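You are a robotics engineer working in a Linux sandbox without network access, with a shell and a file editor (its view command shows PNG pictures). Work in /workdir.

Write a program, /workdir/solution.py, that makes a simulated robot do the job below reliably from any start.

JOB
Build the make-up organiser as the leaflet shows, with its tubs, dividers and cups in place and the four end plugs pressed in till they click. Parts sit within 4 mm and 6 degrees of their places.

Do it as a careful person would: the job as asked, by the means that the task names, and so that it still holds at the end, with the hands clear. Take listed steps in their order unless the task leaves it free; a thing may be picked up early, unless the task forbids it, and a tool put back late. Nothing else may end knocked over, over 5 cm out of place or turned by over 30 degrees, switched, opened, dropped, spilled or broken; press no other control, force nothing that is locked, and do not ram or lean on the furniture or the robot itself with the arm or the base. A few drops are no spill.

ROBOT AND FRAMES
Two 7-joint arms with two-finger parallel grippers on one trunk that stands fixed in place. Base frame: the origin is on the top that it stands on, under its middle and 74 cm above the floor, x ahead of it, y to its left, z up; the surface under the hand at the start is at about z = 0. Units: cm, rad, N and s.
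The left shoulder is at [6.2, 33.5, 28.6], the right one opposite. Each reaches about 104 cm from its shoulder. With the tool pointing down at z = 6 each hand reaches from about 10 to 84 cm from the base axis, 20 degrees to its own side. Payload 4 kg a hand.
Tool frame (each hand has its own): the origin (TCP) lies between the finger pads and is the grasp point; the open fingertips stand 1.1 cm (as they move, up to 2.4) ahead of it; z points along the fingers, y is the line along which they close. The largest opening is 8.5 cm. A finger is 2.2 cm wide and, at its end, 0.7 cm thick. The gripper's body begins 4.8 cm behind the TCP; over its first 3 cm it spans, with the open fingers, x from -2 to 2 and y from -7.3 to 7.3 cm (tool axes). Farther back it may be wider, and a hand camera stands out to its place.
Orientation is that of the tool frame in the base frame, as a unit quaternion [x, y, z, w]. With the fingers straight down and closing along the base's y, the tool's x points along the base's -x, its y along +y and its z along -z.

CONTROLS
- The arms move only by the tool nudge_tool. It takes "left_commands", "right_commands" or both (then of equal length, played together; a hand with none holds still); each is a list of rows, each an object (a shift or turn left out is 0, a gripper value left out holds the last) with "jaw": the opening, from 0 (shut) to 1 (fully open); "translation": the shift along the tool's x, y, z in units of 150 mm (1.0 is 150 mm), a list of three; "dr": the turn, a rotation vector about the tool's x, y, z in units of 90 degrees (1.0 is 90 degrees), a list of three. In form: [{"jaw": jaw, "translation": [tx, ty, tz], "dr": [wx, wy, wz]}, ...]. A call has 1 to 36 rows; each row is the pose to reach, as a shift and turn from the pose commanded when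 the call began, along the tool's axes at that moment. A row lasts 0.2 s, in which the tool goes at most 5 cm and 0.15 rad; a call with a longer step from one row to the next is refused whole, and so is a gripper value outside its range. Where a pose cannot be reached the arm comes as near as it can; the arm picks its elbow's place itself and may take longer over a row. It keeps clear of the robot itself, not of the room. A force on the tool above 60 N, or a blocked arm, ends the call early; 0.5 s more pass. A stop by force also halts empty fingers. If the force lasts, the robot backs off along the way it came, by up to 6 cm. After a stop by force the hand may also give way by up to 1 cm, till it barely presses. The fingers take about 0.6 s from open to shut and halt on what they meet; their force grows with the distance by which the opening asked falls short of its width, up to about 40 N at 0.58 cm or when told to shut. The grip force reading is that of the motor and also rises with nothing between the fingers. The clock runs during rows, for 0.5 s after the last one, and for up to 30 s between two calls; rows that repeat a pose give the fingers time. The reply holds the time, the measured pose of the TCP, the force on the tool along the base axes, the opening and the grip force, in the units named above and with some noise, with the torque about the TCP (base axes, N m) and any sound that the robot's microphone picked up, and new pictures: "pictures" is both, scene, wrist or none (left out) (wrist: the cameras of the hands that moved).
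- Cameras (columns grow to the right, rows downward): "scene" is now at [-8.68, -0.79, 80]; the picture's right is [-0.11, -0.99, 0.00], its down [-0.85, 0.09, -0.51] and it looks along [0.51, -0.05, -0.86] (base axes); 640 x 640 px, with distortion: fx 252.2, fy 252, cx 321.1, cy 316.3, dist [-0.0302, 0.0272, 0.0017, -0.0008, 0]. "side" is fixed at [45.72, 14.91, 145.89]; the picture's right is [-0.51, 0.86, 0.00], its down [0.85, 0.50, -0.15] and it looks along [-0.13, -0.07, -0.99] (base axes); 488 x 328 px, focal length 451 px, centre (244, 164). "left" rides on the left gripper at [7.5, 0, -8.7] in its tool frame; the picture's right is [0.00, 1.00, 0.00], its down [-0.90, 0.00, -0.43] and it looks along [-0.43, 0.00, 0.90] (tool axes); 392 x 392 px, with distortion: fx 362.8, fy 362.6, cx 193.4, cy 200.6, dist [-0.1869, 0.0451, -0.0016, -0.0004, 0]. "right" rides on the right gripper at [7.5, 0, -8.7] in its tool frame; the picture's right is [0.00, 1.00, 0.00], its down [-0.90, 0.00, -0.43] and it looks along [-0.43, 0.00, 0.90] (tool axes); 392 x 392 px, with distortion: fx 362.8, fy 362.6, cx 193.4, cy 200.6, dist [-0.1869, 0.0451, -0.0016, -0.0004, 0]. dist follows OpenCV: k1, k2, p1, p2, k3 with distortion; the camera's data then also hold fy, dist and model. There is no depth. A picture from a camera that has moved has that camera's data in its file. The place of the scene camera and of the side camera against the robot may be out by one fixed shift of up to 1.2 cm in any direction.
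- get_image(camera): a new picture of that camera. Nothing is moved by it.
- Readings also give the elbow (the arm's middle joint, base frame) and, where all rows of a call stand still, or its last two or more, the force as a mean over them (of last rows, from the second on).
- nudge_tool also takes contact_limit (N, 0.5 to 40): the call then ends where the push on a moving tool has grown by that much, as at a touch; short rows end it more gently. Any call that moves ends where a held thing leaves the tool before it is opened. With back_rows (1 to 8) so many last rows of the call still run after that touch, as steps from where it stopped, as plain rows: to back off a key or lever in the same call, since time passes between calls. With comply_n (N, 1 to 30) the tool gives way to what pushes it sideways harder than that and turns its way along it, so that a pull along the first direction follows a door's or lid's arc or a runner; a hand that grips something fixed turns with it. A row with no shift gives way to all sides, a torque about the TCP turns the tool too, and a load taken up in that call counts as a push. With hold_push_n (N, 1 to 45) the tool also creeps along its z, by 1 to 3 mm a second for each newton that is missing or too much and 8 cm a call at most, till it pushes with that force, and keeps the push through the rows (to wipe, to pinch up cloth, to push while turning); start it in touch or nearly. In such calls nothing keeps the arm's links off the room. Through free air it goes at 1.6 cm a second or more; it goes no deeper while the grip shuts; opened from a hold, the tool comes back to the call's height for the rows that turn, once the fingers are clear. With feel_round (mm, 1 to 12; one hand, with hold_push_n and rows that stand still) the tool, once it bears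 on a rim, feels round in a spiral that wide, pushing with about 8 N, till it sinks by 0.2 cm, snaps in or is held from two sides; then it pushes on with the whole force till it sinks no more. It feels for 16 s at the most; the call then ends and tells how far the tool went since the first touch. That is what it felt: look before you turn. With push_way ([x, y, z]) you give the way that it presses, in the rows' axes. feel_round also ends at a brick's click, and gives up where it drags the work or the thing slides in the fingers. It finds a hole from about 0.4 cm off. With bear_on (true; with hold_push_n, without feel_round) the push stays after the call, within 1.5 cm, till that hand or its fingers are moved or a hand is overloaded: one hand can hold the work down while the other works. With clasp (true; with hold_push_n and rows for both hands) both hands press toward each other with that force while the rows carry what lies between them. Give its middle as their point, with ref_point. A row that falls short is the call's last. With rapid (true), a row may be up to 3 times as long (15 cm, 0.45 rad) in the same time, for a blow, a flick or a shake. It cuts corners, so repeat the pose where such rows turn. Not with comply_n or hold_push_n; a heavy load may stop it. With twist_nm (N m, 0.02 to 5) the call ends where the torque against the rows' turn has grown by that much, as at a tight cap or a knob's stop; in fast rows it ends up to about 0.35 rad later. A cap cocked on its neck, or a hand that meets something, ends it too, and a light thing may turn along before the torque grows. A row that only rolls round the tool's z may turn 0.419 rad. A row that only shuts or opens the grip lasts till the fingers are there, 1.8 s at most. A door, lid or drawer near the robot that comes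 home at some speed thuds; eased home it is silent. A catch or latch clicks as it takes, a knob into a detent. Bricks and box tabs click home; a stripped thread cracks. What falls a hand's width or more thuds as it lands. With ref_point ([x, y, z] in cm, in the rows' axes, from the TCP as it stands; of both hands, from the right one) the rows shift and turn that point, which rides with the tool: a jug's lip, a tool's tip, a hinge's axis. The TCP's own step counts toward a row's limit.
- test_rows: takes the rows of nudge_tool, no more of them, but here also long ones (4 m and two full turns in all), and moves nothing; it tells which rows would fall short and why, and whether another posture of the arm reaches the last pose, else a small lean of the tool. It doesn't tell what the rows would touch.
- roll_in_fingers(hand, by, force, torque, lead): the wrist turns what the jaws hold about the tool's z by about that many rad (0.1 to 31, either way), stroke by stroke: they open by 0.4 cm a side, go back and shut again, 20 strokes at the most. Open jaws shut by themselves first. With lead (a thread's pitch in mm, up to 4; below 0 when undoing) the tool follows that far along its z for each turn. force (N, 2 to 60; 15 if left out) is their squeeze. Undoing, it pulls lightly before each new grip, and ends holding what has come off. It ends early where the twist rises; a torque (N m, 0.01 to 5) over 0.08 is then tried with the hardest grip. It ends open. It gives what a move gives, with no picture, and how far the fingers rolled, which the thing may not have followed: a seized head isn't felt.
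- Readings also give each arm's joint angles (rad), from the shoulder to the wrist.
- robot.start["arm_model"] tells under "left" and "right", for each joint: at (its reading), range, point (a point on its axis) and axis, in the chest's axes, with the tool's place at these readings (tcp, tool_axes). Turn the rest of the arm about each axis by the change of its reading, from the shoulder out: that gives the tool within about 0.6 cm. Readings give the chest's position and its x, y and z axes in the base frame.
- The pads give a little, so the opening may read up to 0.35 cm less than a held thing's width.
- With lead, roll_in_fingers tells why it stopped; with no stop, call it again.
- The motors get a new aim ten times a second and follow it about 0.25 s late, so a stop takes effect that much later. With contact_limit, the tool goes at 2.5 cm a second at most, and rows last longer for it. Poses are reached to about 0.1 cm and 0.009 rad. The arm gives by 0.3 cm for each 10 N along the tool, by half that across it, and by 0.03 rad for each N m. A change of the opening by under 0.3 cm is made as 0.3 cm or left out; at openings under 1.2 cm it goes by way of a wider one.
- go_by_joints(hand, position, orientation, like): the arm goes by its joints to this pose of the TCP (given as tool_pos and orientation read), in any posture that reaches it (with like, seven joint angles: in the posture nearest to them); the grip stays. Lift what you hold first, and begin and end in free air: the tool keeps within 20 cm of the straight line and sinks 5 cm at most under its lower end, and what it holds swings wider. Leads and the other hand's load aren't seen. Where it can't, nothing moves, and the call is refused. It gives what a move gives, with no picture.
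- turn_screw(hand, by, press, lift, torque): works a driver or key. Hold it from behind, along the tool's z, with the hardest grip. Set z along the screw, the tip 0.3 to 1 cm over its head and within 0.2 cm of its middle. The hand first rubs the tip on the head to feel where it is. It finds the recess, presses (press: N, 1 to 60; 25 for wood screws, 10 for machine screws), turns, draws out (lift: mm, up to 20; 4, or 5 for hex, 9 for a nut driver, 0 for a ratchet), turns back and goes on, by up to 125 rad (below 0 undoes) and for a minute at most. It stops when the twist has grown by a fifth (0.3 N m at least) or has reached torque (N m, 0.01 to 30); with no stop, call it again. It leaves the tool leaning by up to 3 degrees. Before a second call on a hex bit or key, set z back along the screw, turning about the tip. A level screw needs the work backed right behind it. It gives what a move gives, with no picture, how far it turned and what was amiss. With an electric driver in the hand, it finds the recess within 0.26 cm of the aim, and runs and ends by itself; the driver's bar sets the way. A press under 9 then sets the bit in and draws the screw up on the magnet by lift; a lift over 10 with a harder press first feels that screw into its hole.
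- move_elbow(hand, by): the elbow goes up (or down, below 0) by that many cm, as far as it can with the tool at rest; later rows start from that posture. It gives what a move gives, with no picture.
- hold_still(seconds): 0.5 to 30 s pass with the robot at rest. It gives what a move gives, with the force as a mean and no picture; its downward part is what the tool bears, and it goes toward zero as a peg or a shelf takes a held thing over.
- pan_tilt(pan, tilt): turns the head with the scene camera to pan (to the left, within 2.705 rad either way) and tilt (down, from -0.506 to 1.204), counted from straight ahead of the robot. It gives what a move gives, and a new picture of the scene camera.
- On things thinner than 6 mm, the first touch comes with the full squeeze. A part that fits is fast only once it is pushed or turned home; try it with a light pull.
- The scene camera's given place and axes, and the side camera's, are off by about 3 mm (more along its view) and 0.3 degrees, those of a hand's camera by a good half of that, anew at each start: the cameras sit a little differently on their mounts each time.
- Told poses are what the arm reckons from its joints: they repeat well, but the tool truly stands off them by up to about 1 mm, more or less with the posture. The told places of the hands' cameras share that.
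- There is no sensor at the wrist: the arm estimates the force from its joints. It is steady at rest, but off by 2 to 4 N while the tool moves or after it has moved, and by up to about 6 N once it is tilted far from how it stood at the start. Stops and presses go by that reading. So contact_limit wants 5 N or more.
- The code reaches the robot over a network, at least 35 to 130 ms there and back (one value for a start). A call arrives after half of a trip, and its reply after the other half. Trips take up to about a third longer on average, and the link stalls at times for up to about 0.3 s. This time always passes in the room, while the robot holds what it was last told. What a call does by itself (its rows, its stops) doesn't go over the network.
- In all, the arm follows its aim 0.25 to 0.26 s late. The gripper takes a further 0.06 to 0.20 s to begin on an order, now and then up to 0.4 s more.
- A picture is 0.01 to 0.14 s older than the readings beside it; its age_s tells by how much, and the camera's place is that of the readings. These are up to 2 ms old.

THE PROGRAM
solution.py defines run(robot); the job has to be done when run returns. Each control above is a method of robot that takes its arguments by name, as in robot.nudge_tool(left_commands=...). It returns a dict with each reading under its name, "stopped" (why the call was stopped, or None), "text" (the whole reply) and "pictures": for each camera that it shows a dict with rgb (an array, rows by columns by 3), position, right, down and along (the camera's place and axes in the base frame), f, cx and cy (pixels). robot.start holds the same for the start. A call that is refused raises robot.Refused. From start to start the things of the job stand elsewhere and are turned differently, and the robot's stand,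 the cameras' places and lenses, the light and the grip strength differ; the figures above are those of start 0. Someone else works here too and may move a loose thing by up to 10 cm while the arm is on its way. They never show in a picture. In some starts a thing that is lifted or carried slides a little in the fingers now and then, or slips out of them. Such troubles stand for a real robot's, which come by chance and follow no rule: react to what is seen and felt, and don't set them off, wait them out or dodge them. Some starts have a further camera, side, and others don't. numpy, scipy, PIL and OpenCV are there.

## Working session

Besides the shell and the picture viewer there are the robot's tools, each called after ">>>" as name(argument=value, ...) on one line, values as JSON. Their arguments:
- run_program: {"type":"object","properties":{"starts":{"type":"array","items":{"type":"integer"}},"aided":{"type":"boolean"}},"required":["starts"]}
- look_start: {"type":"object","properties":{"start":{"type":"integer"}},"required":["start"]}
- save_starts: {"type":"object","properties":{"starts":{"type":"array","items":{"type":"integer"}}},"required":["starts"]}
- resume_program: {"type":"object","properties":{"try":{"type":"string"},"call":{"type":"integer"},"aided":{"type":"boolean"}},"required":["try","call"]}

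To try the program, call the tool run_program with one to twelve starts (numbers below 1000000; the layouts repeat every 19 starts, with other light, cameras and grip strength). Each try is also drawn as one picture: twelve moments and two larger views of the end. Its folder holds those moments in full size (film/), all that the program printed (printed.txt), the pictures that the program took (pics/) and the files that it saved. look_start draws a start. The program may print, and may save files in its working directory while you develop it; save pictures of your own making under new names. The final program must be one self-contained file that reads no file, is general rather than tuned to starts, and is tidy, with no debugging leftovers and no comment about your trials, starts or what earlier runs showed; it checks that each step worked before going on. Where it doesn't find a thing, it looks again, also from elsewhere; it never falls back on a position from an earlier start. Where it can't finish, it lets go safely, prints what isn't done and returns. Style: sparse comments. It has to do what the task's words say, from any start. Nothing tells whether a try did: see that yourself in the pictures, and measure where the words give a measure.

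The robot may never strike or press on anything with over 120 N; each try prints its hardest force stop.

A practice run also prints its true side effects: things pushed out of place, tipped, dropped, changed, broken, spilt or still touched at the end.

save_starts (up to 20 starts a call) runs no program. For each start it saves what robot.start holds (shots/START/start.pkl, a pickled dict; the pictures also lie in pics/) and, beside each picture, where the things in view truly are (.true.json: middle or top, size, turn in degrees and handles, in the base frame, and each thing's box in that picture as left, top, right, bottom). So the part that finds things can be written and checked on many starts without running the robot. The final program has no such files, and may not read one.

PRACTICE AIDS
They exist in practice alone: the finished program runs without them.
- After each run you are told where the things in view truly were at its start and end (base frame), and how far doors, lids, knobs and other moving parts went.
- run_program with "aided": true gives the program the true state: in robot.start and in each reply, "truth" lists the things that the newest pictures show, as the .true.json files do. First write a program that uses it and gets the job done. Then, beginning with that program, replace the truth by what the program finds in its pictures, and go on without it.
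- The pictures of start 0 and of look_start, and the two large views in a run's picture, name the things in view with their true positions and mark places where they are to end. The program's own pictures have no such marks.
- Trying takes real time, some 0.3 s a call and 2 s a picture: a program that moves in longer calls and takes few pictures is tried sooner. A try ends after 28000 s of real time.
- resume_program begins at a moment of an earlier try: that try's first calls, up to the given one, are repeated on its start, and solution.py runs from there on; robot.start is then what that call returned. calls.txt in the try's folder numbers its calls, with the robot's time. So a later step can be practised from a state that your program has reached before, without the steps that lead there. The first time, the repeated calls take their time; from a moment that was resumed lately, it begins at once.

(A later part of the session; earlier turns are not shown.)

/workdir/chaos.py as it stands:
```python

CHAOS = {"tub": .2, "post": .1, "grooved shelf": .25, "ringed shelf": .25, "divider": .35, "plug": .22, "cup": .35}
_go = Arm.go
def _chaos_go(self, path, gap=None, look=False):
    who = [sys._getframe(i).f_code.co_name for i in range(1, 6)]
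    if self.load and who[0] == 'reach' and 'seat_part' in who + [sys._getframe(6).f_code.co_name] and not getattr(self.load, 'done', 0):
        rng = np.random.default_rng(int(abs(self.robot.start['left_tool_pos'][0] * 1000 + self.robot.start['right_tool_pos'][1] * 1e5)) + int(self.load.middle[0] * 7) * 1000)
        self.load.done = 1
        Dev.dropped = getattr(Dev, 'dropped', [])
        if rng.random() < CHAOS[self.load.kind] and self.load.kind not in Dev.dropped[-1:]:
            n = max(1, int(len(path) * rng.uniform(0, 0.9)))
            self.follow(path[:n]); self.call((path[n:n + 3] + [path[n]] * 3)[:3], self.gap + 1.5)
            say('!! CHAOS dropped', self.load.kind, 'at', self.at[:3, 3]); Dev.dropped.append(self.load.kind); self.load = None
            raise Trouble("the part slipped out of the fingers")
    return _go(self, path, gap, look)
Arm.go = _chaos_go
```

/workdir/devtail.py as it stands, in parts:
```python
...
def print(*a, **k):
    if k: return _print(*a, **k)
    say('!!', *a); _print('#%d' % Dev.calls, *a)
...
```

```bash
cd /workdir && sed -n 1,400p src/e_task.py
```

```text
# ---------------------------------------------------------------- the leaflet, and how parts are held

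def pair(x, z):
    return [(x, 0, z), (-x, 0, z)]


def corners_at(z):
    return [(x, y, z) for x, y in SOCKETS]


# kind, what it goes on, its places there, how deep it enters
STEPS = [("tub", "base", pair(4.09, 0.8), 0.5),
         ("post", "base", corners_at(0.8), 1.8),
         ("grooved shelf", "base", [(0, 0, 7.9)], 1.4),
         ("divider", "grooved shelf", pair(3.4, 1.8), 1.6),
         ("post", "grooved shelf", corners_at(1.8), 1.6),
         ("ringed shelf", "grooved shelf", [(0, 0, 8.9)], 1.4),
         ("plug", "ringed shelf", corners_at(2.2), 1.2),
         ("cup", "ringed shelf", pair(4.2, 1.8), 0.8)]

ALL_ROUND, ALONG_X, ALONG_Y = range(0, 360, 15), (0, 180), (90, 270)
RIM = (0.3, 1.45, [((0, s * 6.35, 3.4), ALONG_X) for s in SIGNS] + [((s * 10.85, 0, 3.4), ALONG_Y) for s in SIGNS])
# width between the fingers, how far they reach below the top, and the points on the top with the tool's headings
HOLDS = {"post": (1.6, 2.8, [((0, 0, 8.5), ALL_ROUND)]),
         "plug": (2.5, 1.9, [((0, 0, 2.5), ALL_ROUND)]),
         "cup": (5.0, 2.6, [((0, 0, 6), ALL_ROUND)]),
         "tub": (0.25, 2.2, [((0, s * 4.37, 4), ALONG_X) for s in SIGNS]
                 + [((s * 3.47, 0, 4), ALONG_Y) for s in SIGNS]),
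         "divider": (0.36, 2.0, [((0, y, 4.2), ALONG_Y) for y in (0, 2, -2, 3.5, -3.5)]),
         "grooved shelf": RIM, "ringed shelf": RIM}
X_AXIS, Y_AXIS, Z_AXIS = np.eye(3)
ANY_AXIS = [apply(pose(turn=about * angle * DEG), Y_AXIS) for about in (X_AXIS, Z_AXIS) for angle in range(15, 180, 15)]
# rough holds for a part that is hemmed in or tipped over: width, how far inside the pads' corner the site lies,
# greatest skew, and the sites with the lines along which the fingers close
PINCHES = {"post": (1.6, 0.5, 45, [((0, 0, z), Y_AXIS) for z in (1, 2.6, 4.25, 5.9, 7.5)]),
           "plug": (2.9, 0.55, 0, [((0, 0, z), Y_AXIS) for z in (0.6, 1.5, 1.9)]
                    + [((0, 0, 1.5), axis) for axis in ANY_AXIS]),
           "cup": (5.0, 1.0, 15, [((0, 0, z), Y_AXIS) for z in (1.5, 3, 4.5)]),
           "divider": (4.2, 0.13, 30, [((0, y, 2.1), Z_AXIS) for y in (0, 2.5, -2.5, 5, -5)]),
           "tub": (0.25, 1.0, 30, [site for s, a in product(SIGNS, (0, 1, -1))
                                   for site in (((1.2 * a, s * 4.37, 3), Y_AXIS), ((s * 3.47, 2 * a, 3), X_AXIS))]),
           "tipped tub": (3.95, 1.0, 15, [((x, y, 2), Z_AXIS) for x, y in product((0, 3, -3), (0, 2, -2, 3.9, -3.9))
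                                          if abs(x) == 3 or abs(y) > 3])}
TILTS = np.array((0, 15, -15, 25, -25, 35, -35)) * DEG
STEEP_TILTS = np.array((45, -45, 60, -60, 75, -75, 90, -90)) * DEG
FINGER_HALF, PLAY, DIVIDER_HEIGHT = 1.1, 1.3, 4.2
PLUG_HEAD, PLUG_PROUD = 1.2, 0.85  # how tall a plug's head is, and how high it stands at most till it is pressed
BACK_OFF = pose((0, 0, -13))


def grasps(kind):
    """Groups of tool poses in the part's frame, each with a handicap; the steep ones are for parts that lie."""
    width, depth, sites = HOLDS[kind]

    def group(tilt, depth):
        sin, cos = abs(np.sin(tilt)), np.cos(tilt)
        if abs(tilt) > 40 * DEG:
            across, down = min(width / 2 - 0.2, 1.3) - FINGER_HALF * cos, depth - FINGER_HALF * sin
        elif kind == "plug":  # so short a head needs the pads' lowest corner right by it
            across, down = FINGER_HALF * cos - 0.5, depth - FINGER_HALF * sin
        else:
            across, down = (depth / 2 - 0.9 * sin) * sin / cos, depth - 0.9 * sin
        tool = pointing((np.sign(tilt) * across, 0, -down), 0, tilt) @ pose((0, 0, -fingertip(width)))
        return np.array([pose(top) @ spin(heading * DEG) @ tool for top, headings in sites for heading in headings])

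    lever = np.array([np.hypot(*top[:2]) for top, headings in sites for _ in headings])
    off_centre = 0.15 * lever + 6 * (lever > 8)
    for tilt in np.r_[TILTS, STEEP_TILTS] if kind in ROUND else TILTS:
        by_corner = 40 * DEG < abs(tilt) < 50 * DEG
        handicap = off_centre + 0.5 * (tilt < 0) + by_corner * (3 if kind == "plug" else 0.5)
        yield handicap, group(tilt, depth)
        if kind == "plug":
            yield handicap + 5, group(tilt, PLUG_HEAD)
        if kind in ROUND:
            yield 1 + by_corner, flip(kind) @ group(tilt, 2.3 if kind == "plug" else depth)


def pinch_kind(part):
    return "tipped tub" if part.kind == "tub" and part.pose[2, 2] < 0.8 else part.kind


def pinches(part, skew):
    """Tool poses that pinch a part from above as it lies, the fingers closing askew by that angle."""
    width, inside, _, sites = PINCHES[pinch_kind(part)]
    tips = []
    for (site, axis), sign in product(sites, SIGNS):
        at, (x, y, slope) = apply(part.pose, site), part.pose[:3, :3] @ axis * sign
        if abs(slope) < 0.5 and at[2] > part.middle[2] - 1:
            roll = 0 if part.kind in ROUND else np.arcsin(slope)
            frame = pose(at, (0, 0, np.arctan2(-x, y) + skew)) @ pose(turn=roll * X_AXIS)
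            tips += [frame @ pointing((0, 0, 0), 0, tilt) for tilt in np.r_[TILTS, STEEP_TILTS[:4]]]
    ends = [pose((s * (FINGER_HALF - inside), 0, inside - fingertip(width))) for s in (0, 1, -1)]
    return np.array([tip @ end for tip, end in product(tips, ends)])


def nearest_rest(part):
    """The turn with which a part lies flat much as it lies now."""
    if part.kind in ROUND:
        return tuple(turn_of(part.pose))
    up = part.pose[2, :3]
    return tuple(Rotation.align_vectors([Z_AXIS], [up * (abs(up) == abs(up).max())])[0].as_rotvec())


def edgewise(end):
    """The tool pose that takes a lying divider edge to edge, near one end."""
    tips = pointing((0, 4.3 * end, -0.16), -end * np.pi / 2)
    return pose(SHAPES["divider"].middle) @ lean(-np.pi / 2) @ tips @ pose((0, 0, -fingertip(DIVIDER_HEIGHT)))


def facewise(end):
    """The tool pose that takes it over by its faces."""
    return pointing((0, -1.2 * end, 2.2), end * np.pi / 2) @ pose((0, 0, -fingertip(HOLDS["divider"][0])))


def corner_first(seat, hold):
    """Poses by which a tub dips the corner next to the hold into its frame, is drawn into it and is set down."""
    out = np.copysign((1, 1, 0), hold[:3, 3])
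    corner = out * (3.6, 4.5, 0)
    tipped = pose(turn=(-5 * DEG * out[1], 6 * DEG * out[0], 0))
    stages = [(-0.3, 1.0, tipped), (-0.3, 0.03, tipped), (0.24, 0.03, tipped), (0.1, 0.03, pose()), (0.1, -0.4, pose())]
    return [seat.pose @ pose(corner + along * out + (0, 0, up)) @ turn @ pose(-corner) for along, up, turn in stages]


def turns(kind):
    """The turns after which a part looks the same."""
    spins = [spin(angle * DEG) for angle in (ALL_ROUND if kind in ROUND else ALONG_X)]
    return np.array(spins + [T @ flip(kind) for T in spins if kind == "post"])


def way_in(part, rough=False):
    """The shifts by which the fingers come to a hold: from above, or along the wall of a part that is tipped.

    At the thin edges of a lying divider they feel on for the floor."""
    if rough:
        return [pose((0, 0, -0.45 * (part.kind == "divider")))]
    tipped = part.kind not in ROUND and part.pose[2, 2] < 0.97
    return [pose(3.2 * part.pose[:3, 2])] * int(tipped) + [pose()]


def strain(tools, arm, terrain, points, roll=0.35):
    """Per tool pose, how awkward it is for the joints and how tight for the hand; inf where it won't do."""
    fine = (abs(tools[:, 2, 1]) < roll) & (tools[:, 2, 2] < 0.05)
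    cost = np.where(fine, 1.5 * np.arccos(-0.9999 * tools[:, 2, 2]) ** 2, np.inf)
    if fine.any():
        room = np.minimum(joint_room(tools[fine], arm.side), joint_room(pose((0, 0, 8)) @ tools[fine], arm.side))
        cost[fine] += np.where(room > 0, 2 * ramp(room, 0.4, 0) ** 2, np.inf)
    fine = np.isfinite(cost)
    if fine.any():
        lift = terrain.lift(tools[fine], points)
        blocked = (lift[0] > 0) | (lift[-1] > TALL / 2)
        cost[fine] += np.where(blocked, np.inf, np.array([3, 1, 0.3]) @ ramp(lift[1:], 0, 2))
    return cost


class Seat:
    """A place for a part, on a support or (with none) anywhere on the table."""

    def __init__(self, kind, place, support=None, depth=0):
        self.kind, self.place, self.support, self.depth = kind, place, support, depth

    @property
    def pose(self):
        return self.support.pose @ self.place if self.support else self.place

    def holds(self, part):
        """Whether a measured part sits here; a plug may still have to be pressed in."""
        shift = apply(inverse(self.pose), part.middle) - part.shape.middle
        upright = abs(part.pose[2, 2]) if part.kind == "post" else part.pose[2, 2]
        proud = PLUG_PROUD if part.kind == "plug" else 0.2
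        in_place = np.hypot(*shift[:2]) < 0.35 and -0.3 < shift[2] < proud
        return part.score > LIKELY and in_place and upright > np.cos(5 * DEG)


# ---------------------------------------------------------------- the work

# where the cameras look from: x, y (on the arm's side), the tool's heading (toward that side) and tilt
SURVEY = [(x, y, -90, -25) for x, y in ((30, 41), (48, 42), (46, 23), (42, 5), (28, 5), (30, 23))]
WIDER_SURVEY = [(34, 48, 180, 0), (38, 28, 180, 0), (36, 8, 180, 0), (46, 4, 180, -10), (38, 14, -90, 0),
                (50, 30, -135, -25), (48, 44, 135, -10), (36, 42, 110, 0)]
MOST_TROUBLES, MOST_IN_A_ROW = 20, 6


class Builder:
    def __init__(self, robot):
        self.robot = robot
        self.arms = [Arm(robot, "left", 1), Arm(robot, "right", -1)]
        self.scene = Scene()
        self.troubles = self.in_a_row = 0
        self.dice = np.random.default_rng(0)

    def other(self, arm):
        return self.arms[arm is self.arms[0]]

    def terrain(self, arm, but=None):
        return self.scene.terrain(self.other(arm), but)

    def reach(self, arm, target, gap=None, look=False):
        path = route(arm.aim, target, arm.side, self.terrain(arm), arm.points(max(arm.gap, gap or 0)), bool(arm.load))
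        if path is None and gap is not None and gap < arm.gap - 1:
            arm.jaws(gap)
            path = route(arm.aim, target, arm.side, self.terrain(arm), arm.points(), False)
        if path is None:
            raise Trouble(f"the {arm.name} arm finds no free way")
        return arm.go(path, gap, look)

    def park(self, arm):
        if distance(arm.aim, arm.home) > 1:
            self.reach(arm, arm.home)
        if abs(arm.swivel) > 0.3:
            arm.unwind(arm.home)

    def free_up(self, arm):
        """Gets the other arm out of the way, and this one's elbow back up if it has wandered."""
        self.park(self.other(arm))
        if abs(arm.swivel) > 0.7 and not arm.load:
            self.park(arm)

    def travel(self, arm, target, gap=None, look=False):
        self.park(self.other(arm))
        return self.reach(arm, target, gap, look)

    def wake(self, arms):
        """Brings arms home from any posture."""
        for arm in arms:
            arm.move(raised(arm.aim, 37 - arm.aim[2, 3]))
        for arm in arms:
            arm.unwind(pointing((42, 33 * arm.side, 37), np.pi))
            arm.move(arm.home)

    # ------------------------------------------------------------ looking

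    def glance(self, arm, target):
        """A list with the view from that pose, or none if it is out of reach."""
        self.free_up(arm)
        path = route(arm.aim, target, arm.side, self.terrain(arm), arm.points(OPEN), False)
        return [arm.go(path, OPEN, True)] if path and joint_room([target], arm.side)[0] > 0 else []

    def sweep(self, stations):
        return [view for arm in self.arms for x, y, heading, tilt in stations
                for view in self.glance(arm, pointing((x, y * arm.side, 35), arm.side * heading * DEG, tilt * DEG))]

    def viewpoint(self, arm, tool, part, terrain=None):
        """A pose turned much like the tool from which the camera sees the whole part."""
        size = np.ptp(part.shape.corners, axis=0).max()
        tilt = np.clip(-np.arcsin(tool[2, 0]), -35 * DEG, 35 * DEG)
        tool = pointing((0, 0, 0), heading_of(tool), tilt)
        aside = np.clip(-tilt, (10 + 0.5 * size) * DEG, 26 * DEG)
        ray = tool[:3, :3] @ (-np.sin(aside), 0, np.cos(aside))
        start = pose(part.middle - apply(tool, MOUNT[:3, 3])) @ tool
        tools = np.array([pose(-reach * ray) @ start for reach in np.arange(14 + 0.7 * size, 45, 1.5)])
        clear = (terrain or self.terrain(arm)).lift(tools, arm.points(OPEN))[-1] < 0
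        good = clear & (joint_room(tools, arm.side) > 0) & (tools[:, 2, 3] > 12.5)
        return tools[good.argmax()] if good.any() else None

    def look_at(self, arm, tool, part):
        self.free_up(arm)
        target = self.viewpoint(arm, tool, part)
        return self.travel(arm, raised(tool, 12) if target is None else target, OPEN, True)

    def look_round(self, part, count):
        """Near views of a part from different sides, those first that the organiser doesn't block."""
        arm = self.arms[int(part.middle[1] < 0)]
        terrain, views = self.terrain(arm), []
        tools = [self.viewpoint(arm, pointing((0, 0, 0), heading * DEG, tilt * DEG), part, terrain)
                 for heading in range(0, 360, 30) for tilt in (0, 20)]
        tools = [T for T in tools if T is not None]

        def merit(T):
            eye = apply(T, MOUNT[:3, 3])
            blocked = any(other.hides(part.middle, eye) for other in self.scene.built if other is not part)
            apart = min([np.linalg.norm(eye - view.eye) for view in views] + [12])
            return apart - 0.2 * distance(T, part.pose) - 20 * blocked

        while tools and len(views) < count:
            views += self.glance(arm, tools.pop(np.argmax([merit(T) for T in tools])))
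        return views

    def search(self, views):
        """Finds the missing parts, with more and more pictures while any is missing."""
        scene = self.scene

        def scan(views, platform=None):
            doubtful = scene.discover(views, platform) if views else []
            visited, most = [], 2 + sum(map(scene.missing, STOCK))
            for part in doubtful:
                unseen = all(np.linalg.norm(part.middle - at) > 2 for at in visited)
                if unseen and scene.is_new(part) and len(visited) < most:
                    visited.append(part.middle)
                    close = self.look_round(part, 3)
                    if close:
                        scene.discover(close, platform, part)
            return not any(map(scene.missing, STOCK))

        if scan(views):
            return
        if scene.built:
            near = self.look_round(scene.top, 4)
            self.adopt_seated(near)
            shelves = [part for part in scene.loose if part.kind in FLOORS]
            if scan(near, scene.top) or scan(near) or any(scan(views, shelf) for shelf in shelves):
                return
        scan(self.sweep(WIDER_SURVEY))

    def adopt_seated(self, views):
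        """Counts as built a missing part that is seen in its seat."""
        for seat in self.open_seats():
            part = self.measure_seated(seat, views)
            if self.scene.missing(seat.kind) and part.score > SURE and seat.holds(part):
                self.scene.built.append(Part(seat.kind, seat.pose))

    def survey(self):
        scene, views = self.scene, self.sweep(SURVEY)
        if not scene.built:
            for arm in self.arms:
                arm.camera.calibrate([view for view in views if view.camera is arm.camera])
            scene.learn_room(views)
        else:
            if all(seat.kind != "tub" for seat in self.open_seats()):  # from afar, a tub on an edge looks seated
                self.adopt_seated(views)
            scene.find_stack(views)
        scene.recheck(views)
        self.search(views)
        if not scene.built:
            raise Trouble("the base is not to be seen")
        scene.find_bare(views)
        scene.set_bounds()

    def locate(self, part, views, shift, enough=0.37):
        """Measures a loose part anew and checks that the latest view still has it; returns the score."""
        seen = self.scene.examine(part.kind, part.pose, views, shift, but=part)
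        cover = self.scene.cover(part)
        if part.kind in FLOORS:  # seen from close by, black shines grey
            gone = fit(part.shape, seen.pose, views[-1:], (0.1, 0.1, 0.1, 0.01, 0.01, 0.01), cover=cover)[1] < 0.37
        else:
            in_sight = views[-1].shows(apply(seen.pose, part.shape.points), cover).mean() > 0.3
            gone = in_sight and painted(part.shape, seen.pose, views[-1:], cover) < 0.37
        if gone or seen.score < enough:
            self.scene.forget(part)
            raise Trouble(f"the {part.kind} isn't where it was")
        part.pose = seen.pose
        return seen.score

    def check_grip(self, arm, view):
        """Measures how the part sits in the fingers, where it may have slid down; tells whether it is held well."""
        frame = view.tool @ pose((0, 0, fingertip(arm.gap) - 0.8))
        fits = []
        for slid in (0, 0.35, 0.7, 1.05, 1.4):
            spread = (0.15, 0.15, 0.15 if slid else 0.06, 0.015, 0.015, 0.015)
            T, score = fit(arm.load.shape, raised(view.tool @ arm.grip, -slid), [view], spread, (0, 1), frame)
            fits.append((score - 0.04 * (slid > 0) - 0.02 * slid, T))
        score, T = max(fits, key=lambda found: found[0])
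        if score > 0.36:
            arm.grip = inverse(view.tool) @ T
        return score > (0.36 if arm.load.kind == "plug" else 0.22)

    def check_stack(self, view, support, shift):
        if self.scene.measure_stack([view], support, shift) < 0.35:
            raise Trouble("the organiser isn't where it was")

    def measure_seated(self, seat, views):
        shape, views = SHAPES[seat.kind], facing(views, SHAPES[seat.kind], seat.pose)
        cover = [(part.shape, part.pose) for part in self.scene.built if not seat.holds(part)]
        T, score = fit(shape, seat.pose, views, (0.2, 0.2, 0.9, 0.02, 0.02, 0.02), (0, 1, 2), cover=cover)
        score *= min(1, painted(shape, T, views, cover) / 0.5)
        return Part(seat.kind, right_way_round(seat.kind, T, views, cover), score)

    # ------------------------------------------------------------ planning

    def best_put(self, arm, grasp, seat, terrain, points):
        """The cost of seating a part that is so held, and the part's turn there."""
        place = raised(seat.pose, PLUG_PROUD) if seat.kind == "plug" and seat.support else seat.pose
        costs = strain(place @ turns(seat.kind) @ grasp, arm, terrain, points, 0.35 if seat.kind in ROUND else 0.5)
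        return costs.min(), turns(seat.kind)[costs.argmin()]

    def easiest_seat(self, arm, seats, useful=bool):
        """The seat, by preference a useful and upright one, and the turn with which the held part is best put down."""
        terrain, points = self.terrain(arm), hand_points(arm.gap + PLAY)
        puts = [(*self.best_put(arm, inverse(arm.grip), seat, terrain, points), seat) for seat in seats]
        puts.sort(key=lambda put: put[0] + 3 * (put[2].pose[2, 2] < 0.9))
        _, turn, seat = next((put for put in puts if put[0] < np.inf and useful(put[2])), puts[0])
        return seat, turn

    def best_picks(self, arm, parts, points):
        """For each way of holding such a part, the cost of the easiest pick, the part and the grasp."""
        picks, dividers = {}, [part for part in self.scene.loose if part.kind == "divider"]
        for part in parts:
            terrain = self.terrain(arm, part)
            crossing = 4 * ramp(-arm.side * part.middle[1], 0, 25)
            # posts that stand in the way of a divider go first
            later = 0.15 * min([distance(part.pose, divider.pose) for divider in dividers] + [12])
            for n, (handicap, group) in enumerate(grasps(part.kind)):
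                roll = 0.35 if part.kind in ROUND else 0.85
                costs = [strain(shift @ part.pose @ group, arm, terrain, points, roll) for shift in way_in(part)]
                costs = np.max(costs, 0) + (handicap + crossing + later)
                for i, cost in enumerate(costs + self.in_a_row * self.dice.random(len(costs))):
                    way = n, 0 if part.kind in ROUND else i
                    if cost < picks.get(way, [np.inf])[0]:
                        picks[way] = cost, part, group[i]
```

```bash
cd /workdir && sed -n 400,770p src/e_task.py
```

```text
                        picks[way] = cost, part, group[i]
        return picks.values()

    def jobs(self, parts, seats):
        """The ways to bring one of the parts to one of the seats, easiest first: arm, part, grasp, seat, turn."""
        width = HOLDS[parts[0].kind][0]
        options, points = [], np.vstack([hand_points(width + PLAY), pad_ends(width)])
        for arm in self.arms:
            terrain = self.terrain(arm, parts[0] if len(parts) == 1 else None)
            for (cost, part, grasp), seat in product(self.best_picks(arm, parts, points), seats):
                put, turn = self.best_put(arm, grasp, seat, terrain, points)
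                options.append((cost + put + 0.3 * (distance(arm.aim, arm.home) < 1), arm, part, grasp, seat, turn))
        return [job for cost, *job in sorted(options, key=lambda option: option[0]) if cost < np.inf]

    def best_pinch(self, parts):
        """The easiest rough hold on one of the parts: arm, part, grasp, opening and the grasp once it has turned."""
        options = []
        for arm, part in product(self.arms, [part for part in parts if part.kind in PINCHES and len(pinches(part, 0))]):
            terrain, (width, _, most, _) = self.terrain(arm, part), PINCHES[pinch_kind(part)]
            for skew, play in product(np.arange(-most, most + 1, 15) * DEG, (PLAY, PLAY / 2)):
                tools, opening = pinches(part, skew), width / np.cos(skew) + 2 * FINGER_HALF * abs(np.tan(skew)) + play
                costs = strain(tools, arm, terrain, hand_points(opening), 0.5) + 3 * abs(skew) - 2 * play
                costs += 0.2 * np.linalg.norm(tools[:, :2, 3] - part.middle[:2], axis=1)
                costs += self.in_a_row * self.dice.random(len(tools))
                grasp, turned = inverse(part.pose) @ [tools[costs.argmin()], pinches(part, 0)[costs.argmin()]]
                options.append((costs.min(), arm, part, grasp, opening, turned))
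        cost, *pinch = min(options, key=lambda option: option[0], default=[np.inf])
        return pinch if cost < np.inf else None

    def in_the_way(self, parts):
        """A small loose part without which one of these could be taken up."""
        loose = self.scene.loose
        for other in [other for other in loose if other.kind in ROUND and other not in parts]:
            if any(np.linalg.norm(other.middle - part.middle) < 14 for part in parts):
                loose.remove(other)
                freed = self.best_pinch(parts)
                loose.append(other)
                if freed:
                    return other
        return None

    def best_edgewise(self, parts):
        """The easiest hold on a lying divider by its edges: arm, part and grasp."""
        points, picks = hand_points(DIVIDER_HEIGHT + PLAY), list(product(self.arms, parts, map(edgewise, SIGNS)))
        costs = [strain(np.array([part.pose @ grasp]), arm, self.terrain(arm, part), points, 0.6)[0]
                 + 4 * ramp(-arm.side * part.middle[1], 0, 25) + self.in_a_row * self.dice.random()
                 for arm, part, grasp in picks]
        return picks[np.argmin(costs)] if min(costs) < np.inf else None

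    def best_meeting(self, giver):
        """Where both hands reach a divider that leans toward the taker, and the end that the giver holds there."""
        choices = [(pose((x, y, z), (0, 0, (swing - 90 * giver.side) * DEG)) @ lean(np.pi / 4), end)
                   for x, y, z, swing, end in product((26, 34, 42), (-14, 0, 14), (8, 14, 20, 26), (-30, 0, 30), SIGNS)]
        cost = np.array([0.1 * T[2, 3] for T, _ in choices])
        for arm, hold in ((giver, edgewise), (self.other(giver), facewise)):
            tools = np.array([T @ hold(end) for T, end in choices])
            room = np.minimum(joint_room(tools, arm.side), joint_room(tools @ BACK_OFF, arm.side))
            cost += 5 * ramp(room, 0.5, 0) ** 2 + 100 * (self.terrain(arm).lift(tools, hand_points(OPEN))[-1] > 0)
        return choices[cost.argmin()]

    def spare_seats(self, kind, rest):
        T = resting(kind, rest)
        radius = np.linalg.norm(apply(T, SHAPES[kind].corners)[:, :2], axis=1).max()
        headings = [0] if kind in ROUND and rest == UPRIGHT else range(0, 360, 45)
        return [Seat(kind, spot @ spin(heading * DEG) @ T)
                for spot in self.scene.free_spots(radius + 0.5) for heading in headings]

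    def open_seats(self):
        """The empty seats of the first step that isn't done."""
        for kind, on, places, depth in STEPS:
            support = next(part for part in self.scene.built if part.kind == on)
            done = [part for part in self.scene.built if part.kind == kind]
            seats = [Seat(kind, pose(place), support, depth) for place in places]
            seats = [seat for seat in seats if not any(map(seat.holds, done))]
            if seats:
                return seats
        return []

    # ------------------------------------------------------------ handling

    def grab(self, arm, part, grasp, opening, least, most, shifts):
        """Comes by way of the shifts and shuts the fingers on a part, which has to leave a gap from least to most."""
        views = [self.look_at(arm, part.pose @ grasp, part)]
        score = self.locate(part, views, 0.9)
        entry = shifts[0] @ part.pose @ grasp
        over = part.corners[:, 2].max() + 1.2 - apply(entry, hand_points(opening))[:, 2].min()
        views.append(self.travel(arm, raised(entry, max(over, 0)), opening, True))
        self.locate(part, views, 0.4, 0.68 * score)
        untouched = all(arm.feel(shift @ part.pose @ grasp, 0.45, 8) for shift in shifts)
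        if not untouched and (arm.at - part.pose @ grasp)[2, 3] > 0.3:
            raise Trouble(f"the fingers met something at the {part.kind}")
        arm.jaws(0)
        if not least < arm.gap < most:
            arm.jaws(opening)
            raise Trouble(f"the fingers missed the {part.kind}")
        self.scene.forget(part)
        centred = pose((inverse(arm.at) @ part.pose @ grasp)[:3, 3] * (1, 0, 1))
        arm.load, arm.grip, arm.origin = part, centred @ inverse(grasp), part.pose

    def lift_off(self, arm):
        """Lifts the held part out of its stand, and draws it away from anything tall that it nearly touches."""
        arm.move(raised(arm.aim, 2.2), step=0.8)
        steps = [pose((x, y, 0)) @ arm.aim for x, y in product((0, 1.4, -1.4), repeat=2)]
        lift = np.maximum(self.terrain(arm).lift(steps, arm.points()), 0)
        best = (np.array([9, 3, 1, 0]) @ lift).argmin()
        if best and lift[1, 0] > 4:
            arm.move(steps[best], step=0.6)

    def pick(self, arm, part, grasp, width):
        shifts = way_in(part, rough=width == DIVIDER_HEIGHT)
        self.grab(arm, part, grasp, width + PLAY, max(width / 2, width - 0.3), width + 0.2, shifts)
        self.lift_off(arm)

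    def align(self, arm, seat, turn):
        """Brings the part just over its seat, by what the camera sees of both; returns the tool's pose when seated."""
        for _ in range(3):
            hover = raised(seat.pose @ turn @ inverse(arm.grip), seat.depth + 1.2)
            far = distance(arm.aim, hover) > 3
            view = self.travel(arm, hover, look=True) if far else arm.move(hover, look=True, step=0.6)
            if not self.check_grip(arm, view) and seat.support:
                raise Trouble(f"the {seat.kind} sits askew in the fingers")
            if seat.support and "shelf" not in seat.kind:
                held = [(arm.load.shape, view.tool @ arm.grip)]
                self.scene.measure_stack([view], seat.support, 0.25 if seat.kind == "tub" else 0.6, cover=held)
            target = seat.pose @ turn @ inverse(arm.grip)
            if np.hypot(*(target - hover)[:2, 3]) < 0.35:
                break
        return target

    def lower(self, arm, target, depth):
        entry = raised(target, min(depth + 0.4, arm.aim[2, 3] - target[2, 3]))
        path = between(arm.aim, entry, 0.25) + between(entry, raised(target, -0.5), 0.2)
        arm.follow(path, contact_limit=10 if depth else 5)

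    def tuck(self, arm, seat, turn):
        hold = turn @ inverse(arm.grip)
        tools = [arm.aim] + [T @ hold for T in corner_first(seat, hold)]
        arm.follow([T for A, B in zip(tools, tools[1:]) for T in between(A, B, 0.22, 0.04)], contact_limit=10)

    def insert(self, arm, seat, turn):
        """Lowers the held part till it sits; where it stays on an edge, looks anew and then feels round."""
        for attempt in range(4):
            target, gap = self.align(arm, seat, turn), arm.gap
            if seat.kind == "tub":
                self.tuck(arm, seat, turn)
            else:
                self.lower(arm, target, seat.depth)
            for feel in ({}, {"feel_round": 3})[:1 + (attempt > 0 and seat.kind != "tub")]:
                arm.push(14 if feel else 10, **feel)
                short, twisted = arm.at[2, 3] - target[2, 3], seat.kind == "tub" and arm.gap > gap + 0.05
                if short < max(0.25, seat.depth - 0.55) and not twisted:
                    return
            if 0.25 < short - seat.depth < 1:  # higher than any edge: it has slid down in the fingers
                arm.grip = inverse(arm.at) @ raised(arm.at @ arm.grip, seat.depth - short)
            arm.rise(1.4)
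        raise Trouble(f"the {seat.kind} doesn't go into its place")

    def let_go(self, arm):
        part, arm.load = arm.load, None
        arm.jaws(arm.gap + PLAY)
        over = part.corners[:, 2].max() + 0.8 - apply(arm.aim, arm.points())[:, 2].min()
        arm.rise(np.clip(over, 1, 6) + 0.5)

    def lay_down(self, arm, seat, turn):
        in_rack = seat.kind == "divider" and holder(seat.kind, seat.pose)
        self.lower(arm, self.align(arm, seat, turn), 1.6 if in_rack else 0)
        arm.load.pose = settled(seat.kind, seat.pose)
        self.scene.loose.append(arm.load)
        self.let_go(arm)

    def inspect(self, arm, seat, part):
        """Checks that a part is seen to sit in its seat, in doubt from several sides."""
        views = [self.look_at(arm, arm.aim, part)]
        for more in (0, 3):
            views += self.look_round(part, more)
            self.scene.measure_stack(views, part if part.kind in FLOORS else seat.support, 0.6)
            seen = self.measure_seated(seat, views)
            if seat.holds(seen):
                return
        self.scene.built.remove(part)
        raise Trouble(f"the {part.kind} doesn't sit in its place")

    def press(self, plug):
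        """Presses a plug with the shut fingers, ever harder, till it clicks or is flush."""
        top = apply(plug.pose, (0, 0, 2.5))
        tools = np.array([pointing(top, heading * DEG, tilt) @ pose((-0.9 * np.sign(tilt), 0, -fingertip(0)))
                          for tilt in TILTS for heading in ALL_ROUND])
        costs = np.array([strain(pose((0, 0, 0.5)) @ tools, arm, self.terrain(arm, plug), hand_points(0))
                          + [4 * T[2, 0] ** 2 + 0.1 * angle_between(arm.aim, T) for T in tools]
                          + 2 * (distance(arm.aim, plug.pose) > 20) for arm in self.arms])
        which, best = np.unravel_index(costs.argmin(), costs.shape)
        arm, tool = self.arms[which], tools[best]
        self.travel(arm, raised(tool, 2.2), 0)
        arm.clicked = plug.clicked
        arm.feel(raised(tool, -0.5), 0.25, 6)
        for force in (22, 34, 45):
            arm.push(force)
            if arm.clicked:
                break
        else:
            arm.follow(between(arm.aim, raised(arm.aim, -0.25), 0.05))
        plug.pressed = arm.clicked or abs(arm.at[2, 3] - tool[2, 3]) < 0.2
        arm.rise(3.5)
        if not plug.pressed:
            self.scene.built.remove(plug)
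            raise Trouble("the plug doesn't click")

    def seat_part(self, arm, seat, turn):
        part, arm.clicked = arm.load, False
        self.insert(arm, seat, turn)
        part.pose, part.clicked = seat.pose, arm.clicked
        self.scene.built.append(part)
        self.let_go(arm)
        self.inspect(arm, seat, part)

    def fit_part(self, arm, part, grasp, seat, turn):
        hides_seat = part.kind == "tub" or part.kind in FLOORS or not -0.6 < (seat.pose @ turn @ grasp)[2, 0] < 0.1
        if hides_seat and distance(part.pose, seat.pose) > 10:
            self.check_stack(self.look_at(arm, seat.pose @ turn @ grasp, seat.support), seat.support, 0.8)
        self.pick(arm, part, grasp, HOLDS[part.kind][0])
        self.seat_part(arm, seat, turn)

    def hand_over(self, giver):
        """Passes a divider from a hold by its edges to the other hand's hold by its faces; returns that arm."""
        taker, width = self.other(giver), HOLDS["divider"][0]
        place, end = self.best_meeting(giver)
        deeper = apply(inverse(edgewise(end)) - giver.grip, giver.load.shape.middle)[2]
        self.travel(giver, place @ edgewise(end) @ pose((0, 0, deeper)))
        self.reach(taker, place @ facewise(end) @ BACK_OFF, width + 2)
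        taker.move(place @ facewise(end) @ pose((0, 0, -3)), step=1.5)
        taker.feel(place @ facewise(end), 0.45, 8)
        taker.jaws(0)
        if abs(taker.gap - width) < 0.2:
            taker.load, taker.grip, taker.origin, giver.load = giver.load, inverse(facewise(end)), giver.origin, None
        idle = giver if taker.load else taker
        idle.jaws(idle.gap + 2)
        idle.move(idle.aim @ BACK_OFF, step=1.5)
        self.park(idle)
        if not taker.load:
            raise Trouble("the divider wasn't passed over")
        return taker

    def pull_out(self, pinch, useful):
        """Takes up a hemmed-in or tipped part by a rough hold; returns the arm, a roomy spot and the turn there."""
        arm, part, grasp, opening, turned = pinch
        spots = self.spare_seats(part.kind, nearest_rest(part))
        if not spots:
            raise Trouble(f"there is no room to lay the {part.kind} down")
        self.grab(arm, part, grasp, opening, PINCHES[pinch_kind(part)][0] / 2, opening, way_in(part, True))
        arm.grip = inverse(turned)
        self.lift_off(arm)
        return arm, *self.easiest_seat(arm, spots, useful)

    def rearrange(self, parts, seats):
        """Lays a part that can't go straight to its seat so that it can, or else where there is more room."""
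        def useful(spot):
            laid = [Part(kind, settled(kind, spot.pose))]
            return self.jobs(laid, seats) or kind == "divider" and self.best_edgewise(laid)

        kind, self.in_a_row = parts[0].kind, self.in_a_row + 0.5
        if self.in_a_row > MOST_IN_A_ROW:
            raise Trouble(f"no {kind} can be brought to its place")
        rests = (UPRIGHT, ON_SIDE, TOPPLING, ON_HEAD) if kind in ROUND else (UPRIGHT,) * (kind != "divider")
        jobs = [job for rest in rests for job in self.jobs(parts, self.spare_seats(kind, rest))[:8]]
        if jobs:
            arm, part, grasp, spot, turn = next((job for job in jobs if useful(job[3])), jobs[0])
            self.pick(arm, part, grasp, HOLDS[kind][0])
        elif pinch := self.best_pinch(parts):
            arm, spot, turn = self.pull_out(pinch, useful)
        elif other := self.in_the_way(parts):
            return self.rearrange([other], [])
        else:
            raise Trouble(f"no {kind} can be taken up")
        part = arm.load
        self.lay_down(arm, spot, turn)
        views = self.look_round(part, 3)
        if views:
            self.scene.forget(part)
            self.scene.discover(views, close_to=part)

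    def advance(self, seats):
        """Fills one of the seats, or brings a part nearer to that."""
        kind = seats[0].kind
        parts = [part for part in self.scene.loose if part.kind == kind]
        if not parts:
            raise Trouble(f"no {kind} is to be found")
        jobs = self.jobs(parts, seats)
        lying = not jobs and kind == "divider" and self.best_edgewise(parts)
        if jobs:
            self.fit_part(*jobs[0])
        elif lying:
            self.pick(*lying, DIVIDER_HEIGHT)
            arm = self.hand_over(lying[0])
            self.seat_part(arm, *self.easiest_seat(arm, seats))
        else:
            return self.rearrange(parts, seats)
        self.in_a_row = 0

    def put_away(self, arm):
        """Sets down what the hand holds: where it came from, in an empty rack or on a free spot."""
        kind, scene = arm.load.kind, self.scene
        seats = [Seat(kind, arm.origin)]
        if kind == "divider":
            seats += [Seat(kind, T) for T in scene.racks if all(distance(T, part.pose) > 1 for part in scene.loose)]
        if kind in ROUND:
            seats = self.spare_seats(kind, UPRIGHT) + self.spare_seats(kind, ON_SIDE) or seats
        self.lay_down(arm, *self.easiest_seat(arm, seats))

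    def recover(self):
        """Empties the hands and takes them home."""
        for arm in sorted(self.arms, key=lambda arm: -distance(arm.aim, arm.home)):
            try:
                if arm.load:
                    self.put_away(arm)
                self.park(arm)
            except Trouble:
                self.wake([arm])
                if arm.load:
                    raise

    def set_down(self):
        """As a last resort, lowers what is still held till it touches something and lets go of it there."""
        for arm in [arm for arm in self.arms if arm.load]:
            arm.feel(raised(arm.aim, -arm.aim[2, 3]), 0.5, 6)
            arm.load = None
            arm.jaws(arm.gap + PLAY)
            arm.rise(15)

    def attempt(self, *steps):
        """Runs the steps; tells whether that went without trouble."""
        try:
            for step in steps:
                step()
            return True
        except (Trouble, self.robot.Refused, ValueError, cv2.error) as trouble:
            print(f"Trouble: {trouble}.")
            self.troubles, self.in_a_row = self.troubles + 1, self.in_a_row + 1
            return False

    def work(self):
        """Goes through the leaflet's remaining steps."""
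        while True:
            for plug in [part for part in self.scene.built if part.kind == "plug" and not part.pressed]:
                self.press(plug)
            seats = self.open_seats()
            if not seats:
                return
            self.advance(seats)

    def build(self):
        self.attempt(lambda: self.wake(self.arms))
        while self.troubles < MOST_TROUBLES and self.in_a_row < MOST_IN_A_ROW:
            if self.attempt(self.recover, self.survey, self.work):
                break
        if not any(self.attempt(self.recover) for _ in range(3)):
            self.attempt(self.set_down)


def run(robot):
    builder = Builder(robot)
    builder.build()
    done = [part.kind for part in builder.scene.built if part.kind != "plug" or part.pressed]
    todo = [f"{count - done.count(kind)} x {kind}" for kind, count in STOCK.items() if done.count(kind) < count]
    print("Not done: " + ", ".join(todo) if todo else "The organiser is built.")
```

```bash
cd /workdir && cat mk.py ed.py; ls runs/035_start64; cat runs/035_start64/printed.txt | head -30
```

```text
"""mk.py [final] | [RUN CALL [experiment.py]]"""
import sys,glob,base64
src=''.join(open(f).read() for f in sorted(glob.glob('/workdir/src/*.py')))
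if sys.argv[1:]!=['final']:
    res=None; extra=''
    if sys.argv[1:]==['chaos']: sys.argv[1:]=[]; extra=open('/workdir/chaos.py').read()
    if sys.argv[1:]: res=(int(sys.argv[2]),base64.b64encode(open('/workdir/runs/%s/state%03d.bin'%(sys.argv[1],int(sys.argv[2])),'rb').read()).decode())
    src+=open('/workdir/devtail.py').read()+'\nRESUME = %r\n'%(res,)
    if sys.argv[3:]: src+=open(sys.argv[3]).read()
    src+=extra
compile(src,'solution.py','exec')
open('/workdir/solution.py','w').write(src)
def sub(path, old, new):
    s=open(path).read(); assert s.count(old)==1,(path,old,s.count(old)); open(path,'w').write(s.replace(old,new))
def between(path, a, b, new):
    s=open(path).read(); i=s.index(a); j=s.index(b,i) if b else len(s); open(path,'w').write(s[:i]+new+s[j:])
A,B,C,D,E=('/workdir/src/'+f for f in('a_geom.py','b_vision.py','c_motion.py','d_scene.py','e_task.py'))
calls.txt
film
film.png
pics
printed.txt
solution.py
Trouble: the cup isn't where it was.
Trouble: the part slipped out of the fingers.
Trouble: the fingers met something at the cup.
Trouble: the right arm was held up: stopped in row 5 (right hand): the arm was blocked (upper arm on something outside); the commanded pose is now the measured one.
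The organiser is built.
```

```bash
cd /workdir && cp solution.py dev_solution_backup.py && cat > solution.py <<'E'
def run(robot):
    s = robot.start
    print(s["text"])
    for c in ("scene", "side", "left", "right"):
        try:
            robot.get_image(camera=c)
        except Exception as e:
            print(c, e)
    r = robot.pan_tilt(pan=-0.9, tilt=0.5)
    r = robot.pan_tilt(pan=-1.4, tilt=0.2)
E
ls runs/035_start64/pics | tail -60 | head -40; sed -n 470,505p runs/035_start64/calls.txt
```

```text
536_left.json
536_left.png
537_left.json
537_left.png
538_left.json
538_left.png
539_left.json
539_left.png
543_right.json
543_right.png
544_right.json
544_right.png
545_right.json
545_right.png
546_right.json
546_right.png
547_right.json
547_right.png
548_right.json
548_right.png
549_right.json
549_right.png
551_right.json
551_right.png
552_right.json
552_right.png
556_left.json
556_left.png
557_left.json
557_left.png
558_left.json
558_left.png
559_left.json
559_left.png
561_left.json
561_left.png
562_left.json
562_left.png
567_right.json
567_right.png
470 1461.6 s nudge_tool
471 1466.0 s nudge_tool
472 1468.6 s nudge_tool
473 1471.1 s nudge_tool
474 1474.0 s move_elbow
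475 1478.2 s nudge_tool
476 1480.0 s go_by_joints
477 1484.4 s nudge_tool
478 1486.8 s nudge_tool
479 1489.5 s nudge_tool
480 1492.5 s nudge_tool
481 1495.2 s nudge_tool
482 1497.7 s nudge_tool
483 1500.4 s nudge_tool
484 1504.5 s nudge_tool
485 1506.7 s nudge_tool
486 1511.1 s nudge_tool
487 1513.5 s nudge_tool
488 1516.4 s nudge_tool
489 1519.2 s nudge_tool
490 1522.0 s nudge_tool
491 1524.5 s nudge_tool
492 1527.2 s nudge_tool
493 1533.2 s nudge_tool
494 1538.1 s nudge_tool
495 1542.3 s nudge_tool
496 1544.4 s nudge_tool
497 1547.5 s move_elbow
498 1551.6 s nudge_tool
499 1555.7 s nudge_tool
500 1558.1 s nudge_tool
501 1560.8 s nudge_tool
502 1563.7 s nudge_tool
503 1566.4 s nudge_tool
504 1568.9 s nudge_tool
505 1571.6 s nudge_tool
```

>>> resume_program(try="035_start64", call=495)

```text
start 64: the program crashed; ended at 1543 s after 5 calls; force stops 0; side effects: none; picture: runs/037_start64/film.png
truly, at the start (base frame, cm): rack base middle [33.2, 9.4, 1.3], turned -98.0 degrees; grooved shelf middle [45.7, 46.5, 2.2], turned -90.0 degrees; ringed shelf middle [47.9, -31.1, 2.0], turned 127.0 degrees; rack post middle [28.2, 42.3, 4.8], turned -90.0 degrees; rack post middle [28.2, 47.1, 4.8], turned -90.0 degrees; rack post middle [33.8, 42.3, 4.8], turned -90.0 degrees; rack post middle [33.8, 47.1, 4.8], turned -90.0 degrees; little tub middle [31.0, 53.7, 2.5], turned -90.0 degrees; brush cup middle [48.5, 30.3, 3.5], turned -90.0 degrees; shelf divider middle [31.0, 36.5, 2.6], turned -90.0 degrees; rack post middle [26.3, -21.3, 4.8], turned -97.0 degrees; rack post middle [25.7, -26.1, 4.8], turned -97.0 degrees; rack post middle [31.8, -22.0, 4.8], turned -97.0 degrees; rack post middle [31.2, -26.8, 4.8], turned -97.0 degrees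; little tub middle [27.6, -33.0, 2.5], turned -97.0 degrees; brush cup middle [44.3, -10.7, 3.5], turned -36.0 degrees
truly, at the end (base frame, cm): rack base middle [33.5, 9.3, 1.3], turned -98.0 degrees; grooved shelf middle [33.5, 9.4, 9.6], turned -98.0 degrees; ringed shelf middle [33.5, 9.4, 18.5], turned 82.0 degrees; rack post middle [37.3, -1.1, 5.1], turned 61.0 degrees; rack post middle [40.1, 18.3, 5.1], turned 106.0 degrees; rack post middle [26.8, 0.4, 5.1], turned -44.0 degrees; little tub middle [34.1, 13.5, 2.8], turned -98.0 degrees; brush cup middle [34.1, 13.5, 21.6], turned 83.0 degrees; shelf divider middle [34.1, 12.7, 11.8], turned -98.0 degrees; rack post middle [26.9, 0.4, 13.9], turned -153.0 degrees; rack post middle [37.4, -1.1, 13.9], turned -152.0 degrees; rack post middle [29.7, 19.8, 5.1], turned -135.0 degrees; rack post middle [29.7, 19.8, 13.9], turned 160.0 degrees; little tub middle [33.0, 5.3, 2.8], turned -98.0 degrees; brush cup middle [42.8, -22.4, 3.0], turned -45.0 degrees; shelf divider middle [33.0, 6.0, 11.8], turned -98.0 degrees
t: 1542.3
left_tool_pos: [45.01, 42.95, 32.0]
left_orientation: [1.0, -0.002, 0.002, 0.001]
left_ft_force: [-0.1, 2.6, -0.3]
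left_mean force: [-0.1, 2.62, -0.22]
left_ft_torque: [-0.42, -0.02, -0.02]
left_finger_gap: 8.53
left_finger_force: 0.1
left_joint angles: [-0.075, 0.223, 0.23, 1.566, -0.056, 1.356, 0.316]
left_elbow: [15.42, 34.29, 69.61]
right_tool_pos: [40.44, -24.82, 12.87]
right_orientation: [0.895, 0.37, 0.23, -0.095]
right_ft_force: [1.2, 0.0, 1.8]
right_mean force: [1.13, 0.04, 1.72]
right_ft_torque: [-0.11, 0.06, -0.29]
right_finger_gap: 8.53
right_finger_force: 0.1
right_joint angles: [-0.827, 0.454, -0.934, 2.436, 0.15, 0.056, 0.649]
right_elbow: [17.61, -46.8, 66.59]
right joints allow a turn about the tool's z of: [5.236, -3.665]
chest position: [0.0, 0.0, 28.58]
chest axes: [[1.0, 0.0, 0.0], [0.0, 1.0, 0.0], [0.0, 0.0, 1.0]]
hardest press of base, trunk or arm so far: 67 N
stops so far: 1
Traceback (most recent call last):
  File "solution.py", line 9, in run
    r = robot.pan_tilt(pan=-0.9, tilt=0.5)
Refused: no such method
```

```bash
cd /workdir && cp dev_solution_backup.py solution.py && ls runs/037_start64 runs/037_start64/pics | tail -30; cat runs/037_start64/printed.txt | tail -15
```

```text
runs/037_start64:
calls.txt
film
film.png
pics
printed.txt
solution.py

runs/037_start64/pics:
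552_right.json
552_right.png
553_scene.json
553_scene.png
554_side.json
554_side.png
555_left.json
555_left.png
556_right.json
556_right.png
hardest press of base, trunk or arm so far: 67 N
stops so far: 1
Traceback (most recent call last):
  File "solution.py", line 9, in run
    r = robot.pan_tilt(pan=-0.9, tilt=0.5)
Refused: no such method
```

```bash
cd /workdir && grep -n "pan_tilt\|get_image" src/*.py; python -c "
from PIL import Image
a=[Image.open('runs/037_start64/pics/'+n) for n in ('553_scene.png','554_side.png','556_right.png')]
W=Image.new('RGB',(640+488*2,720));W.paste(a[0],(0,0));W.paste(a[1].resize((976,656)),(640,0));W.save('v/x.png')"
```

```text
(no output)
```

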